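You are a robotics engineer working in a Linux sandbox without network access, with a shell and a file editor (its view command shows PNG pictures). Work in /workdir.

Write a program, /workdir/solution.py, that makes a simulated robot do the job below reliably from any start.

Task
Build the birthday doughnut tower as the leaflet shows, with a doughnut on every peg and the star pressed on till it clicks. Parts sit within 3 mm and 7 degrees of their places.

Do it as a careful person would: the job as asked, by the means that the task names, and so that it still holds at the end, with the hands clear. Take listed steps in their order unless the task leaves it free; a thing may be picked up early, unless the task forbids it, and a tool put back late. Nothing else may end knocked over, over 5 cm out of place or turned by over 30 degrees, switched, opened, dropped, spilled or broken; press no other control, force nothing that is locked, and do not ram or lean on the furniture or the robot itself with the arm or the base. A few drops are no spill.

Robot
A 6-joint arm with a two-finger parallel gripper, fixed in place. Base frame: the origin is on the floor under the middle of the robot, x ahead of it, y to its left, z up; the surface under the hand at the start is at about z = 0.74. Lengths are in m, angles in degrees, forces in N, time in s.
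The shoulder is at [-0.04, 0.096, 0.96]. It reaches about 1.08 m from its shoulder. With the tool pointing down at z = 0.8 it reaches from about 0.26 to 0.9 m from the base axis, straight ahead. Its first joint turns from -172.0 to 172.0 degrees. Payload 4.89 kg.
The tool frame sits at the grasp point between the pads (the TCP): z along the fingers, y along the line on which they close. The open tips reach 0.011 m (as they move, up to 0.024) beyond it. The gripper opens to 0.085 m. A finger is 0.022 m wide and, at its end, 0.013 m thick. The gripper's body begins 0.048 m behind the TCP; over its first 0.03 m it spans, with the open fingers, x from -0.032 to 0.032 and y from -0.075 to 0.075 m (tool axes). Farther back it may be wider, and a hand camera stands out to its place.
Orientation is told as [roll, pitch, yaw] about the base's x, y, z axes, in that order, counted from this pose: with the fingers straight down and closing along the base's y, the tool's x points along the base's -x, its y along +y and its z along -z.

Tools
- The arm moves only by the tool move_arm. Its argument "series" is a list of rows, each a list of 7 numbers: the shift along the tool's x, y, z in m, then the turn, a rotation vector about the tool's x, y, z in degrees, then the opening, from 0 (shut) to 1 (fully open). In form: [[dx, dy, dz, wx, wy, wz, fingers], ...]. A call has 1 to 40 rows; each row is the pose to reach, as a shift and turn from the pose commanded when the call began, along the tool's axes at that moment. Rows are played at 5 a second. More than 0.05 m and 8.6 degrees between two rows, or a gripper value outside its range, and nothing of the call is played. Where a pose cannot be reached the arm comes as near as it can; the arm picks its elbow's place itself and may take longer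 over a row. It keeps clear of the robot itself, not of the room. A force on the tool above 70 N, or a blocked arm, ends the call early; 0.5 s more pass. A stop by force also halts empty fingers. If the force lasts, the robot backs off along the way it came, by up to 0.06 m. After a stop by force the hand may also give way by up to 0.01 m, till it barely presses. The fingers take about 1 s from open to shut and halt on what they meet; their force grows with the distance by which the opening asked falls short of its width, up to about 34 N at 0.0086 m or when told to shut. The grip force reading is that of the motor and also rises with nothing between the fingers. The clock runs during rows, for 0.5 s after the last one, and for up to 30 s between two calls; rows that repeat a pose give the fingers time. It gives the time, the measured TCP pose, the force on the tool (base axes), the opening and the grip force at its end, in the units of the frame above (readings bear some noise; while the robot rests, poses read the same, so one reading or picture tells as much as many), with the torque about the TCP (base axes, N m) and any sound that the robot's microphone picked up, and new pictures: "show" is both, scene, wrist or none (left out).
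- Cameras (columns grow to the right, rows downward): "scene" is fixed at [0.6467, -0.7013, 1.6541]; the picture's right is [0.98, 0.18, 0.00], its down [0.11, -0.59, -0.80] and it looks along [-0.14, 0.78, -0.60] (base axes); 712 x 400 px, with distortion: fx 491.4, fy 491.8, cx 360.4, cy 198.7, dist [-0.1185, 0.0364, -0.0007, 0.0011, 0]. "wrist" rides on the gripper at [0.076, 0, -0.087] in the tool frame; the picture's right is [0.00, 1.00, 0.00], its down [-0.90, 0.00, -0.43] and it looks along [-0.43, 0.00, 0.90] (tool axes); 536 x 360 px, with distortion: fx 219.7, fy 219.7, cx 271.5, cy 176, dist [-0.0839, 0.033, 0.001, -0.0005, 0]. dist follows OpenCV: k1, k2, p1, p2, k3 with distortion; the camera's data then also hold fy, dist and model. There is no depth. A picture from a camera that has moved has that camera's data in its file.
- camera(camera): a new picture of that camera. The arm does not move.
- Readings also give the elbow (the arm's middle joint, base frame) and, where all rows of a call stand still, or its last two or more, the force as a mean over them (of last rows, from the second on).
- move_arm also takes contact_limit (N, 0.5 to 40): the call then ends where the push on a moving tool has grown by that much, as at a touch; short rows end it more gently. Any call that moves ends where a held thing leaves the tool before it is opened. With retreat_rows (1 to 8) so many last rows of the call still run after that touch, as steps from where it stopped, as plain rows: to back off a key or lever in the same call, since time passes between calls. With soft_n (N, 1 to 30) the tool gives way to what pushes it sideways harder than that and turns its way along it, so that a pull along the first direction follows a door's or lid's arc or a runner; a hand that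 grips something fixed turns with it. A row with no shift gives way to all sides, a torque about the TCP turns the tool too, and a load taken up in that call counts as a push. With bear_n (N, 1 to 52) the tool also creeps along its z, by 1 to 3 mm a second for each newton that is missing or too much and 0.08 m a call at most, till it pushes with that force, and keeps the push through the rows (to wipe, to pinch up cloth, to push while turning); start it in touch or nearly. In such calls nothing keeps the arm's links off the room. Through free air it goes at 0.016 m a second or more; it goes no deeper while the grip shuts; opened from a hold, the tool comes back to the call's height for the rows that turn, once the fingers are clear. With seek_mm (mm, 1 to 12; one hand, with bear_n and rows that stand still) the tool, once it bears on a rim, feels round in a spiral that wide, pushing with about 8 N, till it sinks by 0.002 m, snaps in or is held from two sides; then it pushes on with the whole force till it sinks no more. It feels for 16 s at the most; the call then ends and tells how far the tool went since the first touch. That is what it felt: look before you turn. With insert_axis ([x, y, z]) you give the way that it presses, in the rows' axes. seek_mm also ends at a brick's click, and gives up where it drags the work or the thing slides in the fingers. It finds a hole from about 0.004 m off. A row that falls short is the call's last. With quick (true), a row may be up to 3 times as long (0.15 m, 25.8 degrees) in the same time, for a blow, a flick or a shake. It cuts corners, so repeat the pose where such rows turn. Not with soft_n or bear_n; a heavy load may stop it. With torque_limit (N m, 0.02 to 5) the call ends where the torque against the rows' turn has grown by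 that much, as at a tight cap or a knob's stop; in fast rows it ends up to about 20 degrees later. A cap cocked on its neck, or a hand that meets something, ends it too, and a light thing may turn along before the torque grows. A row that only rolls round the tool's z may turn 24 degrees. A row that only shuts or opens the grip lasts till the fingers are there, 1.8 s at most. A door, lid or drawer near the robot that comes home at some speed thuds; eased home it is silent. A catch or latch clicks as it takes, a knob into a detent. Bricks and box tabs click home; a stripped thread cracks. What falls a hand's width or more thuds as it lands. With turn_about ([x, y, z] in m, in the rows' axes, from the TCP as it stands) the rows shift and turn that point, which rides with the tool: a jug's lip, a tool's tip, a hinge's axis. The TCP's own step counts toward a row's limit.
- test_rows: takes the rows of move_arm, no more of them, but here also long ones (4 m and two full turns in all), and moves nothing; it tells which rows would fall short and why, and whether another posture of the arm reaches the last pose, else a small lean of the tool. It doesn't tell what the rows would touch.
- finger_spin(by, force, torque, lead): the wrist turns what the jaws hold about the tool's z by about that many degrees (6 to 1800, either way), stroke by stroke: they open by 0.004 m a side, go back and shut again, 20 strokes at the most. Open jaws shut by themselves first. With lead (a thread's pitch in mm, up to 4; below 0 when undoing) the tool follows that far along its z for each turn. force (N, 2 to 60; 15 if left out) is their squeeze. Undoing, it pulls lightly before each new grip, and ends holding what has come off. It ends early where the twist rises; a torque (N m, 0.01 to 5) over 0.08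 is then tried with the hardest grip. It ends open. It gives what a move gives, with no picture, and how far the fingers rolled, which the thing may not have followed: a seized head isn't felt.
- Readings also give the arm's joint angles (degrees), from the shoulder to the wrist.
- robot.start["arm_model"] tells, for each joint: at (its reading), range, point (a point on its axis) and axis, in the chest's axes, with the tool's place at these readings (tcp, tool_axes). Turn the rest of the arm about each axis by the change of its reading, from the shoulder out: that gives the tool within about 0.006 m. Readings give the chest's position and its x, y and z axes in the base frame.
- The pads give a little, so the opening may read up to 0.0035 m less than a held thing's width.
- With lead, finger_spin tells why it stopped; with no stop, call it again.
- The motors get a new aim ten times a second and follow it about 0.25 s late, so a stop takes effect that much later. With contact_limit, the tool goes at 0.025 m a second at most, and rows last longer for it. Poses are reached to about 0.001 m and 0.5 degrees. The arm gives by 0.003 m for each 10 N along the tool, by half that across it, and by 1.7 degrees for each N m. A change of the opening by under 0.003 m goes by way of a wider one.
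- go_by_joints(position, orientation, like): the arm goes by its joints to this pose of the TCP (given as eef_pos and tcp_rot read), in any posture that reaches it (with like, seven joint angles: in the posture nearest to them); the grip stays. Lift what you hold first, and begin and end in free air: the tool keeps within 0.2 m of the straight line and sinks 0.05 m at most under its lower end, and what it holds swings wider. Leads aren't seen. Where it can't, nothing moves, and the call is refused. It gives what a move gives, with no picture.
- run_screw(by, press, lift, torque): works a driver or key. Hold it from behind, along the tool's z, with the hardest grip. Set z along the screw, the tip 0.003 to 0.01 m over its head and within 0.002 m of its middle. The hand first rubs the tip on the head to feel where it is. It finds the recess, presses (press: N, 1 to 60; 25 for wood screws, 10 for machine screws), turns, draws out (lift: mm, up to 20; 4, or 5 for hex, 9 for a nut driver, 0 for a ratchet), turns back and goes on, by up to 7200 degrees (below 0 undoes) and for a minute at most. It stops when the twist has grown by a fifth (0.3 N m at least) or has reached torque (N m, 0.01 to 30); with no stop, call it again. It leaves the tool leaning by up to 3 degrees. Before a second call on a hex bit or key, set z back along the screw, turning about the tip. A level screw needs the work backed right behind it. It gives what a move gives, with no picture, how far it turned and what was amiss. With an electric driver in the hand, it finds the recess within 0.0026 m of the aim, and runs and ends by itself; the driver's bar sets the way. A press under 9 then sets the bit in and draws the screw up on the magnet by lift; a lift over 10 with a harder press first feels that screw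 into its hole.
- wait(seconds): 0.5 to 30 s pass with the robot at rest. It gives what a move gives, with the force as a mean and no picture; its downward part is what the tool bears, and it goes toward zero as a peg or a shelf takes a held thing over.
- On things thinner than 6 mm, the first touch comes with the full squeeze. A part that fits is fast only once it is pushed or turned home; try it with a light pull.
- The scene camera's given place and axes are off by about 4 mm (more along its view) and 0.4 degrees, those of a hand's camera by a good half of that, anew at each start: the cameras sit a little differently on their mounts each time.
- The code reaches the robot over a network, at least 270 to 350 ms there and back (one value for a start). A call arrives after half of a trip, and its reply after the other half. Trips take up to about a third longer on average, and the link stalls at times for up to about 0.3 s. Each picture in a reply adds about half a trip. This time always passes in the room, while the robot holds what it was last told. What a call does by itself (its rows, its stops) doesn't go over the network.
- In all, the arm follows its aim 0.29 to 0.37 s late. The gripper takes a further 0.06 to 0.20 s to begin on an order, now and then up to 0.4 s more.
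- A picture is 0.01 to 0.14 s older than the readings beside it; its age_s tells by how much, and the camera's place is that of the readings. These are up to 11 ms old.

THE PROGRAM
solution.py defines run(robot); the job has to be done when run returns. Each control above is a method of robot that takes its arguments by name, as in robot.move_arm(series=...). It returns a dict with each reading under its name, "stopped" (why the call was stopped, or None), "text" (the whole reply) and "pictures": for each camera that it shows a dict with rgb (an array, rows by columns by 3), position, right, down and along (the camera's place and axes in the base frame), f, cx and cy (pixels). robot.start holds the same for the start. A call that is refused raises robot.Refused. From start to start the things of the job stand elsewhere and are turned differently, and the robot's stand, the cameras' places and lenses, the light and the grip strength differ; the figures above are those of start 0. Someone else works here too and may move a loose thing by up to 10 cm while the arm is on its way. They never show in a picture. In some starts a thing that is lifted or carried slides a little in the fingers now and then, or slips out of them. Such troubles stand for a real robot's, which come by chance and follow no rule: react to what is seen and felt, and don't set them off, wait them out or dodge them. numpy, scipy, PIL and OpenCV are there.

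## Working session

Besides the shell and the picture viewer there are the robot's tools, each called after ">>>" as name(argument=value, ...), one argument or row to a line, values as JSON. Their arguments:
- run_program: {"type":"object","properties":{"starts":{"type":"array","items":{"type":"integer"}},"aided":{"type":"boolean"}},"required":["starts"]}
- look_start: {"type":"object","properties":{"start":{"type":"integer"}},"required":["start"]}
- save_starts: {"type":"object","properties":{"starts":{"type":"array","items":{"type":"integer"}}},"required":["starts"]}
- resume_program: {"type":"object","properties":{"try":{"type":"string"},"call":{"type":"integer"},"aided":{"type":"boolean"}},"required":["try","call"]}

Start 0 reads:
t: 0.0
eef_pos: [0.3609, 0.507, 1.0698]
tcp_rot: [0.0, 0.0, 0.0]
wrist_force: [-0.4, -0.6, 0.0]
ft_torque: [0.03, -0.01, -0.02]
width: 0.0852
grip_force: 0.1
joint angles: [46.2, 11.8, 0.0, 87.6, 99.4, 90.0, 46.2]
elbow: [0.1148, 0.0692, 1.3766]
chest position: [0.0, -0.0, 0.96]
chest axes: [[1.0, 0.0, 0.0], [0.0, 1.0, 0.0], [0.0, 0.0, 1.0]]
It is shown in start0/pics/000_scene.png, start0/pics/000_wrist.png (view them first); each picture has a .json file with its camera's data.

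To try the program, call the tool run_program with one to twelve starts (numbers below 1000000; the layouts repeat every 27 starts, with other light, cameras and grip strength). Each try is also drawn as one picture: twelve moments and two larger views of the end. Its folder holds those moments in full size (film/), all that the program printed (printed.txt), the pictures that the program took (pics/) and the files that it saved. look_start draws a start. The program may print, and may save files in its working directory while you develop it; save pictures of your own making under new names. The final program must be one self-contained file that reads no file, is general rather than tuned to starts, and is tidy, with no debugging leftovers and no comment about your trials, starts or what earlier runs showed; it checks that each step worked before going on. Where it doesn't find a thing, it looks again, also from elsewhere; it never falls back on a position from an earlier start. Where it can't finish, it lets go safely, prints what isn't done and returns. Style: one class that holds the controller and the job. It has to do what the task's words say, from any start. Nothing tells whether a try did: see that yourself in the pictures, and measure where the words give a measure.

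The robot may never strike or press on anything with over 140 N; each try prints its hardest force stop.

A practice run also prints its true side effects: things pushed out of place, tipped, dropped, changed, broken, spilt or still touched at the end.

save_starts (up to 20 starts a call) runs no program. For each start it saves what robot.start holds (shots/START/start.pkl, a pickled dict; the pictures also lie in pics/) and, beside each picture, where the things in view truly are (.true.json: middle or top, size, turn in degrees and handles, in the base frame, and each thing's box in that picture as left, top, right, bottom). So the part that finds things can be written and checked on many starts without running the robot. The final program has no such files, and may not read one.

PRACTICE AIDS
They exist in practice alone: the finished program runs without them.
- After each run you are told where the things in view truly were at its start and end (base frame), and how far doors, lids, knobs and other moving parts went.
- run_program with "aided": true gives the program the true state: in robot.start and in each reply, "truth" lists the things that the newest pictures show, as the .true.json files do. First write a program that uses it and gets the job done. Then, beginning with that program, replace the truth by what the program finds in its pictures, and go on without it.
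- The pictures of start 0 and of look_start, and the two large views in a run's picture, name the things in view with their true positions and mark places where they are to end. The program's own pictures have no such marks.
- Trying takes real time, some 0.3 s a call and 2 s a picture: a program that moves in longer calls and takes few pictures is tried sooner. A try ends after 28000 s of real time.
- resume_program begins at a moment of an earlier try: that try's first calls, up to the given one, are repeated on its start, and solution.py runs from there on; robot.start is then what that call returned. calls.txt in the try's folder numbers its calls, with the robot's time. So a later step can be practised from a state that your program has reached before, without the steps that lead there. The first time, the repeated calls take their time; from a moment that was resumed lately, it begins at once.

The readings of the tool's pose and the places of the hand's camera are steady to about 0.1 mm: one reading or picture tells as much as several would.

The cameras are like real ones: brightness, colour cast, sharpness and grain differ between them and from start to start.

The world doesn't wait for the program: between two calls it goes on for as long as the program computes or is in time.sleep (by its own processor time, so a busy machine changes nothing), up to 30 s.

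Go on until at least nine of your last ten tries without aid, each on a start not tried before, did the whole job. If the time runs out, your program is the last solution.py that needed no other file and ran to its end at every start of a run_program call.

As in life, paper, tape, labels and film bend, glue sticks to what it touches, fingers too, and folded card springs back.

```bash
cd /workdir; ls -laR . | head -50; cat start0/pics/*.json; nproc; python3 --version
```

```text
.:
total 16
drwxr-xr-x  4 agent agent 4096 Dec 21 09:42 .
drwxr-xr-x 22 root  root  4096 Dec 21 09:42 ..
drwxr-xr-x  2 agent agent 4096 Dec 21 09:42 pics
drwxr-xr-x  3 agent agent 4096 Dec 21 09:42 start0

./pics:
total 8
drwxr-xr-x 2 agent agent 4096 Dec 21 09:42 .
drwxr-xr-x 4 agent agent 4096 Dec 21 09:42 ..

./start0:
total 12
drwxr-xr-x 3 agent agent 4096 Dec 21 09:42 .
drwxr-xr-x 4 agent agent 4096 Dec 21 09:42 ..
drwxr-xr-x 2 agent agent 4096 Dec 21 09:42 pics

./start0/pics:
total 692
drwxr-xr-x 2 agent agent   4096 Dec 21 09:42 .
drwxr-xr-x 3 agent agent   4096 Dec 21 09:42 ..
-rw-r--r-- 1 agent agent    277 Jan  1  1970 000_scene.json
-rw-r--r-- 1 agent agent 401874 Jan  1  1970 000_scene.png
-rw-r--r-- 1 agent agent    271 Jan  1  1970 000_wrist.json
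-rw-r--r-- 1 agent agent 286396 Jan  1  1970 000_wrist.png
{"position": [0.6467, -0.7013, 1.6541], "right": [0.9845, 0.1755, 0.0], "down": [0.1059, -0.5942, -0.7973], "along": [-0.1399, 0.7849, -0.6036], "f": 491.4, "cx": 360.4, "cy": 198.7, "fy": 491.8, "dist": [-0.1185, 0.0364, -0.0007, 0.0011, 0], "model": "radial", "age_s": 0.101}{"position": [0.2847, 0.5073, 1.157], "right": [-0.0013, 1.0, 0.0015], "down": [0.9027, 0.0006, 0.4304], "along": [0.4304, 0.0019, -0.9027], "f": 219.7, "cx": 271.5, "cy": 176.0, "fy": 219.7, "dist": [-0.0839, 0.033, 0.001, -0.0005, 0], "model": "radial", "age_s": 0.024}2
Python 3.13.15
```

View /workdir/start0/pics/000_scene.png

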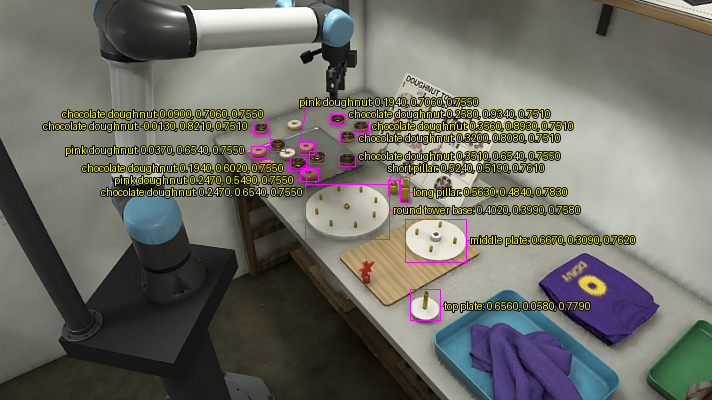

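View /workdir/start0/pics/000_wrist.png

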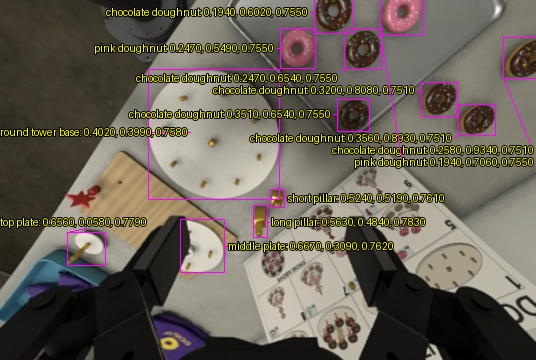

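>>> save_starts(
  starts=[0,1,2,3,4,5,6,7,8,9,10,11,12,13],
)

```text
shots/0: start.pkl, pics/000_scene.true.json, pics/000_wrist.true.json
shots/1: start.pkl, pics/000_scene.true.json, pics/000_wrist.true.json
shots/2: start.pkl, pics/000_scene.true.json, pics/000_wrist.true.json
shots/3: start.pkl, pics/000_scene.true.json, pics/000_wrist.true.json
shots/4: start.pkl, pics/000_scene.true.json, pics/000_wrist.true.json
shots/5: start.pkl, pics/000_scene.true.json, pics/000_wrist.true.json
shots/6: start.pkl, pics/000_scene.true.json, pics/000_wrist.true.json
shots/7: start.pkl, pics/000_scene.true.json, pics/000_wrist.true.json
shots/8: start.pkl, pics/000_scene.true.json, pics/000_wrist.true.json
shots/9: start.pkl, pics/000_scene.true.json, pics/000_wrist.true.json
shots/10: start.pkl, pics/000_scene.true.json, pics/000_wrist.true.json
shots/11: start.pkl, pics/000_scene.true.json, pics/000_wrist.true.json
shots/12: start.pkl, pics/000_scene.true.json, pics/000_wrist.true.json
shots/13: start.pkl, pics/000_scene.true.json, pics/000_wrist.true.json
```

```bash
cd /workdir; ls -R shots/0 pics; cat shots/0/pics/000_scene.true.json; echo; cat shots/0/pics/000_wrist.true.json; python3 -c "
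import pickle
d=pickle.load(open('shots/0/start.pkl','rb'))
for k,v in d.items():
    if k=='pictures':
        for c,p in v.items():
            print(c,{a:(b if a!='rgb' else b.shape) for a,b in p.items()})
    else: print(k,v)
"
```

```text
pics:

shots/0:
pics
start.pkl

shots/0/pics:
000_scene.json
000_scene.png
000_scene.true.json
000_wrist.json
000_wrist.png
000_wrist.true.json
{"time_s": 0.0, "things": [{"name": "round tower base", "centre": [0.402, 0.399, 0.758], "size": [0.248, 0.248, 0.036], "yaw": 50.0, "tilt": 0, "foot_top_z": [0.74, 0.776], "box": [305, 184, 389, 239]}, {"name": "long pillar", "centre": [0.563, 0.484, 0.783], "size": [0.024, 0.024, 0.087], "yaw": -82.0, "tilt": 0, "foot_top_z": [0.74, 0.827], "box": [400, 177, 409, 202]}, {"name": "middle plate", "centre": [0.667, 0.309, 0.762], "size": [0.166, 0.166, 0.026], "yaw": -145.0, "tilt": 0, "foot_top_z": [0.749, 0.775], "box": [405, 219, 466, 262]}, {"name": "short pillar", "centre": [0.524, 0.519, 0.761], "size": [0.024, 0.024, 0.043], "yaw": 168.0, "tilt": 0, "foot_top_z": [0.74, 0.783], "box": [388, 180, 399, 195]}, {"name": "top plate", "centre": [0.656, 0.058, 0.779], "size": [0.068, 0.068, 0.079], "yaw": -118.0, "tilt": 0, "foot_top_z": [0.74, 0.819], "box": [410, 289, 440, 320]}, {"name": "chocolate doughnut", "centre": [-0.013, 0.821, 0.751], "size": [0.056, 0.056, 0.023], "yaw": 104.0, "tilt": 0, "foot_top_z": [0.74, 0.763], "box": [254, 123, 269, 134]}, {"name": "chocolate doughnut", "centre": [0.194, 0.602, 0.755], "size": [0.056, 0.056, 0.023], "yaw": 93.0, "tilt": 0, "foot_top_z": [0.744, 0.767], "box": [290, 157, 306, 170]}, {"name": "chocolate doughnut", "centre": [0.356, 0.893, 0.751], "size": [0.056, 0.056, 0.023], "yaw": 59.0, "tilt": 0, "foot_top_z": [0.74, 0.763], "box": [353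, 121, 368, 132]}, {"name": "chocolate doughnut", "centre": [0.351, 0.654, 0.755], "size": [0.056, 0.056, 0.023], "yaw": -150.0, "tilt": 0, "foot_top_z": [0.744, 0.767], "box": [339, 153, 355, 166]}, {"name": "chocolate doughnut", "centre": [0.32, 0.808, 0.751], "size": [0.056, 0.056, 0.023], "yaw": -118.0, "tilt": 0, "foot_top_z": [0.74, 0.763], "box": [340, 131, 355, 143]}, {"name": "chocolate doughnut", "centre": [0.258, 0.934, 0.751], "size": [0.056, 0.056, 0.023], "yaw": -56.0, "tilt": 0, "foot_top_z": [0.74, 0.763], "box": [330, 114, 345, 124]}, {"name": "chocolate doughnut", "centre": [0.09, 0.706, 0.755], "size": [0.056, 0.056, 0.023], "yaw": -13.0, "tilt": 0, "foot_top_z": [0.744, 0.767], "box": [270, 139, 285, 151]}, {"name": "chocolate doughnut", "centre": [0.247, 0.654, 0.755], "size": [0.056, 0.056, 0.023], "yaw": -55.0, "tilt": 0, "foot_top_z": [0.744, 0.767], "box": [309, 151, 325, 163]}, {"name": "pink doughnut", "centre": [0.037, 0.654, 0.755], "size": [0.056, 0.056, 0.023], "yaw": 135.0, "tilt": 0, "foot_top_z": [0.744, 0.767], "box": [251, 146, 267, 158]}, {"name": "pink doughnut", "centre": [0.247, 0.549, 0.755], "size": [0.056, 0.056, 0.023], "yaw": 146.0, "tilt": 0, "foot_top_z": [0.744, 0.767], "box": [300, 168, 318, 181]}, {"name": "pink doughnut", "centre": [0.194, 0.706, 0.755], "size": [0.056, 0.056, 0.023], "yaw": -108.0, "tilt": 0, "foot_top_z": [0.744, 0.767], "box": [299, 142, 314, 154]}]}
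{"time_s": 0.0, "things": [{"name": "round tower base", "centre": [0.402, 0.399, 0.758], "size": [0.248, 0.248, 0.036], "yaw": 50.0, "tilt": 0, "foot_top_z": [0.74, 0.776], "box": [148, 69, 279, 199]}, {"name": "long pillar", "centre": [0.563, 0.484, 0.783], "size": [0.024, 0.024, 0.087], "yaw": -82.0, "tilt": 0, "foot_top_z": [0.74, 0.827], "box": [253, 205, 267, 237]}, {"name": "middle plate", "centre": [0.667, 0.309, 0.762], "size": [0.166, 0.166, 0.026], "yaw": -145.0, "tilt": 0, "foot_top_z": [0.749, 0.775], "box": [180, 219, 224, 272]}, {"name": "short pillar", "centre": [0.524, 0.519, 0.761], "size": [0.024, 0.024, 0.043], "yaw": 168.0, "tilt": 0, "foot_top_z": [0.74, 0.783], "box": [270, 189, 284, 207]}, {"name": "top plate", "centre": [0.656, 0.058, 0.779], "size": [0.068, 0.068, 0.079], "yaw": -118.0, "tilt": 0, "foot_top_z": [0.74, 0.819], "box": [67, 232, 105, 265]}, {"name": "chocolate doughnut", "centre": [-0.013, 0.821, 0.751], "size": [0.056, 0.056, 0.023], "yaw": 104.0, "tilt": 0, "foot_top_z": [0.74, 0.763]}, {"name": "chocolate doughnut", "centre": [0.194, 0.602, 0.755], "size": [0.056, 0.056, 0.023], "yaw": 93.0, "tilt": 0, "foot_top_z": [0.744, 0.767], "box": [314, -10, 353, 33]}, {"name": "chocolate doughnut", "centre": [0.356, 0.893, 0.751], "size": [0.056, 0.056, 0.023], "yaw": 59.0, "tilt": 0, "foot_top_z": [0.74, 0.763], "box": [458, 104, 495, 135]}, {"name": "chocolate doughnut", "centre": [0.351, 0.654, 0.755], "size": [0.056, 0.056, 0.023], "yaw": -150.0, "tilt": 0, "foot_top_z": [0.744, 0.767], "box": [337, 99, 369, 131]}, {"name": "chocolate doughnut", "centre": [0.32, 0.808, 0.751], "size": [0.056, 0.056, 0.023], "yaw": -118.0, "tilt": 0, "foot_top_z": [0.74, 0.763], "box": [421, 82, 457, 116]}, {"name": "chocolate doughnut", "centre": [0.258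, 0.934, 0.751], "size": [0.056, 0.056, 0.023], "yaw": -56.0, "tilt": 0, "foot_top_z": [0.74, 0.763], "box": [503, 37, 557, 78]}, {"name": "chocolate doughnut", "centre": [0.09, 0.706, 0.755], "size": [0.056, 0.056, 0.023], "yaw": -13.0, "tilt": 0, "foot_top_z": [0.744, 0.767]}, {"name": "chocolate doughnut", "centre": [0.247, 0.654, 0.755], "size": [0.056, 0.056, 0.023], "yaw": -55.0, "tilt": 0, "foot_top_z": [0.744, 0.767], "box": [344, 29, 381, 69]}, {"name": "pink doughnut", "centre": [0.037, 0.654, 0.755], "size": [0.056, 0.056, 0.023], "yaw": 135.0, "tilt": 0, "foot_top_z": [0.744, 0.767]}, {"name": "pink doughnut", "centre": [0.247, 0.549, 0.755], "size": [0.056, 0.056, 0.023], "yaw": 146.0, "tilt": 0, "foot_top_z": [0.744, 0.767], "box": [280, 28, 315, 68]}, {"name": "pink doughnut", "centre": [0.194, 0.706, 0.755], "size": [0.056, 0.056, 0.023], "yaw": -108.0, "tilt": 0, "foot_top_z": [0.744, 0.767], "box": [380, -9, 422, 35]}]}stopped None
text t: 0.0
eef_pos: [0.3609, 0.507, 1.0698]
tcp_rot: [0.0, 0.0, 0.0]
wrist_force: [-0.4, -0.6, 0.0]
ft_torque: [0.03, -0.01, -0.02]
width: 0.0852
grip_force: 0.1
joint angles: [46.2, 11.8, 0.0, 87.6, 99.4, 90.0, 46.2]
elbow: [0.1148, 0.0692, 1.3766]
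chest position: [0.0, -0.0, 0.96]
chest axes: [[1.0, 0.0, 0.0], [0.0, 1.0, 0.0], [0.0, 0.0, 1.0]]
t 0.0
eef_pos [0.3609, 0.507, 1.0698]
tcp_rot [0.0, 0.0, 0.0]
wrist_force [-0.4, -0.6, 0.0]
ft_torque [0.03, -0.01, -0.02]
width 0.0852
grip_force 0.1
joint angles [46.2, 11.8, 0.0, 87.6, 99.4, 90.0, 46.2]
elbow [0.1148, 0.0692, 1.3766]
chest position [0.0, -0.0, 0.96]
chest axes [[1.0, 0.0, 0.0], [0.0, 1.0, 0.0], [0.0, 0.0, 1.0]]
scene {'position': array([ 0.6467, -0.7013,  1.6541]), 'right': array([0.9845, 0.1755, 0.    ]), 'down': array([ 0.1059, -0.5942, -0.7973]), 'along': array([-0.1399,  0.7849, -0.6036]), 'f': 491.4, 'cx': 360.4, 'cy': 198.7, 'fy': 491.8, 'dist': array([-0.1185,  0.0364, -0.0007,  0.0011,  0.    ]), 'model': 'radial', 'age_s': 0.101, 'rgb': (400, 712, 3)}
wrist {'position': array([0.2847, 0.5073, 1.157 ]), 'right': array([-0.0013,  1.    ,  0.0015]), 'down': array([9.027e-01, 6.000e-04, 4.304e-01]), 'along': array([ 0.4304,  0.0019, -0.9027]), 'f': 219.7, 'cx': 271.5, 'cy': 176.0, 'fy': 219.7, 'dist': array([-0.0839,  0.033 ,  0.001 , -0.0005,  0.    ]), 'model': 'radial', 'age_s': 0.024, 'rgb': (360, 536, 3)}
arm_model {'at': [46.17, 11.83, 0.0, 87.58, 99.42, 90.01, 46.16], 'range': [[-170.0, 170.0], [-95.0, 112.0], [0.0, 0.0], [2.0, 164.0], [-66.0, 273.0], [-170.0, 170.0], [-175.0, 175.0]], 'point': [[0.06, 0.0, 0.0], [-0.0396, 0.0956, 0.0], [-0.0396, 0.0956, 0.0], [0.1153, 0.0677, 0.416], [0.3831, 0.3467, 0.3519], [0.2915, 0.4346, 0.3519], [0.3608, 0.5068, 0.2519]], 'axis': [[0.0, 0.0, 1.0], [-0.7214, 0.6925, 0.0], [0.0, 0.0, 0.0], [-0.7214, 0.6925, 0.0], [0.7214, -0.6925, 0.0], [-0.6925, -0.7214, -0.0001], [0.0002, -0.0001, -1.0]], 'slides': [False, False, False, False, False, False, False], 'tcp': [0.3608, 0.5068, 0.1098], 'tool_axes': [[-1.0, -0.0003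, -0.0002], [-0.0003, 1.0, -0.0001], [0.0002, -0.0001, -1.0]]}
```

>>> save_starts(
  starts=[14,15,16,17,18,19,20,21,22,23,24,25,26],
)

```text
shots/14: start.pkl, pics/000_scene.true.json, pics/000_wrist.true.json
shots/15: start.pkl, pics/000_scene.true.json, pics/000_wrist.true.json
shots/16: start.pkl, pics/000_scene.true.json, pics/000_wrist.true.json
shots/17: start.pkl, pics/000_scene.true.json, pics/000_wrist.true.json
shots/18: start.pkl, pics/000_scene.true.json, pics/000_wrist.true.json
shots/19: start.pkl, pics/000_scene.true.json, pics/000_wrist.true.json
shots/20: start.pkl, pics/000_scene.true.json, pics/000_wrist.true.json
shots/21: start.pkl, pics/000_scene.true.json, pics/000_wrist.true.json
shots/22: start.pkl, pics/000_scene.true.json, pics/000_wrist.true.json
shots/23: start.pkl, pics/000_scene.true.json, pics/000_wrist.true.json
shots/24: start.pkl, pics/000_scene.true.json, pics/000_wrist.true.json
shots/25: start.pkl, pics/000_scene.true.json, pics/000_wrist.true.json
shots/26: start.pkl, pics/000_scene.true.json, pics/000_wrist.true.json
```

```bash
cd /workdir; mkdir -p v; python3 -c "
import cv2,numpy as np
for c in ['scene','wrist']:
    im=cv2.imread(f'shots/0/pics/000_{c}.png')
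    cv2.imwrite(f'v/{c}0.png',cv2.resize(im,None,fx=2.5,fy=2.5,interpolation=cv2.INTER_CUBIC))
for c in ['scene','wrist']:
  for k in range(3):
    ims=[cv2.imread(f'shots/{i}/pics/000_{c}.png') for i in range(k*9,k*9+9)]
    print([i.shape for i in ims])
    ims=[cv2.resize(i,(ims[0].shape[1],ims[0].shape[0])) for i in ims]
    cv2.imwrite(f'v/{c}_m{k}.png',np.vstack([np.hstack(ims[j*3:j*3+3]) for j in range(3)]))
"
```

```text
[(400, 712, 3), (400, 712, 3), (400, 712, 3), (400, 712, 3), (400, 712, 3), (400, 712, 3), (400, 712, 3), (400, 712, 3), (400, 712, 3)]
[(400, 712, 3), (400, 712, 3), (400, 712, 3), (400, 712, 3), (400, 712, 3), (400, 712, 3), (400, 712, 3), (400, 712, 3), (400, 712, 3)]
[(400, 712, 3), (400, 712, 3), (400, 712, 3), (400, 712, 3), (400, 712, 3), (400, 712, 3), (400, 712, 3), (400, 712, 3), (400, 712, 3)]
[(360, 536, 3), (360, 536, 3), (360, 536, 3), (360, 536, 3), (360, 536, 3), (360, 536, 3), (360, 536, 3), (360, 536, 3), (360, 536, 3)]
[(360, 536, 3), (360, 536, 3), (360, 536, 3), (360, 536, 3), (360, 536, 3), (360, 536, 3), (360, 536, 3), (360, 536, 3), (360, 536, 3)]
[(360, 536, 3), (360, 536, 3), (360, 536, 3), (360, 536, 3), (360, 536, 3), (360, 536, 3), (360, 536, 3), (360, 536, 3), (360, 536, 3)]
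```

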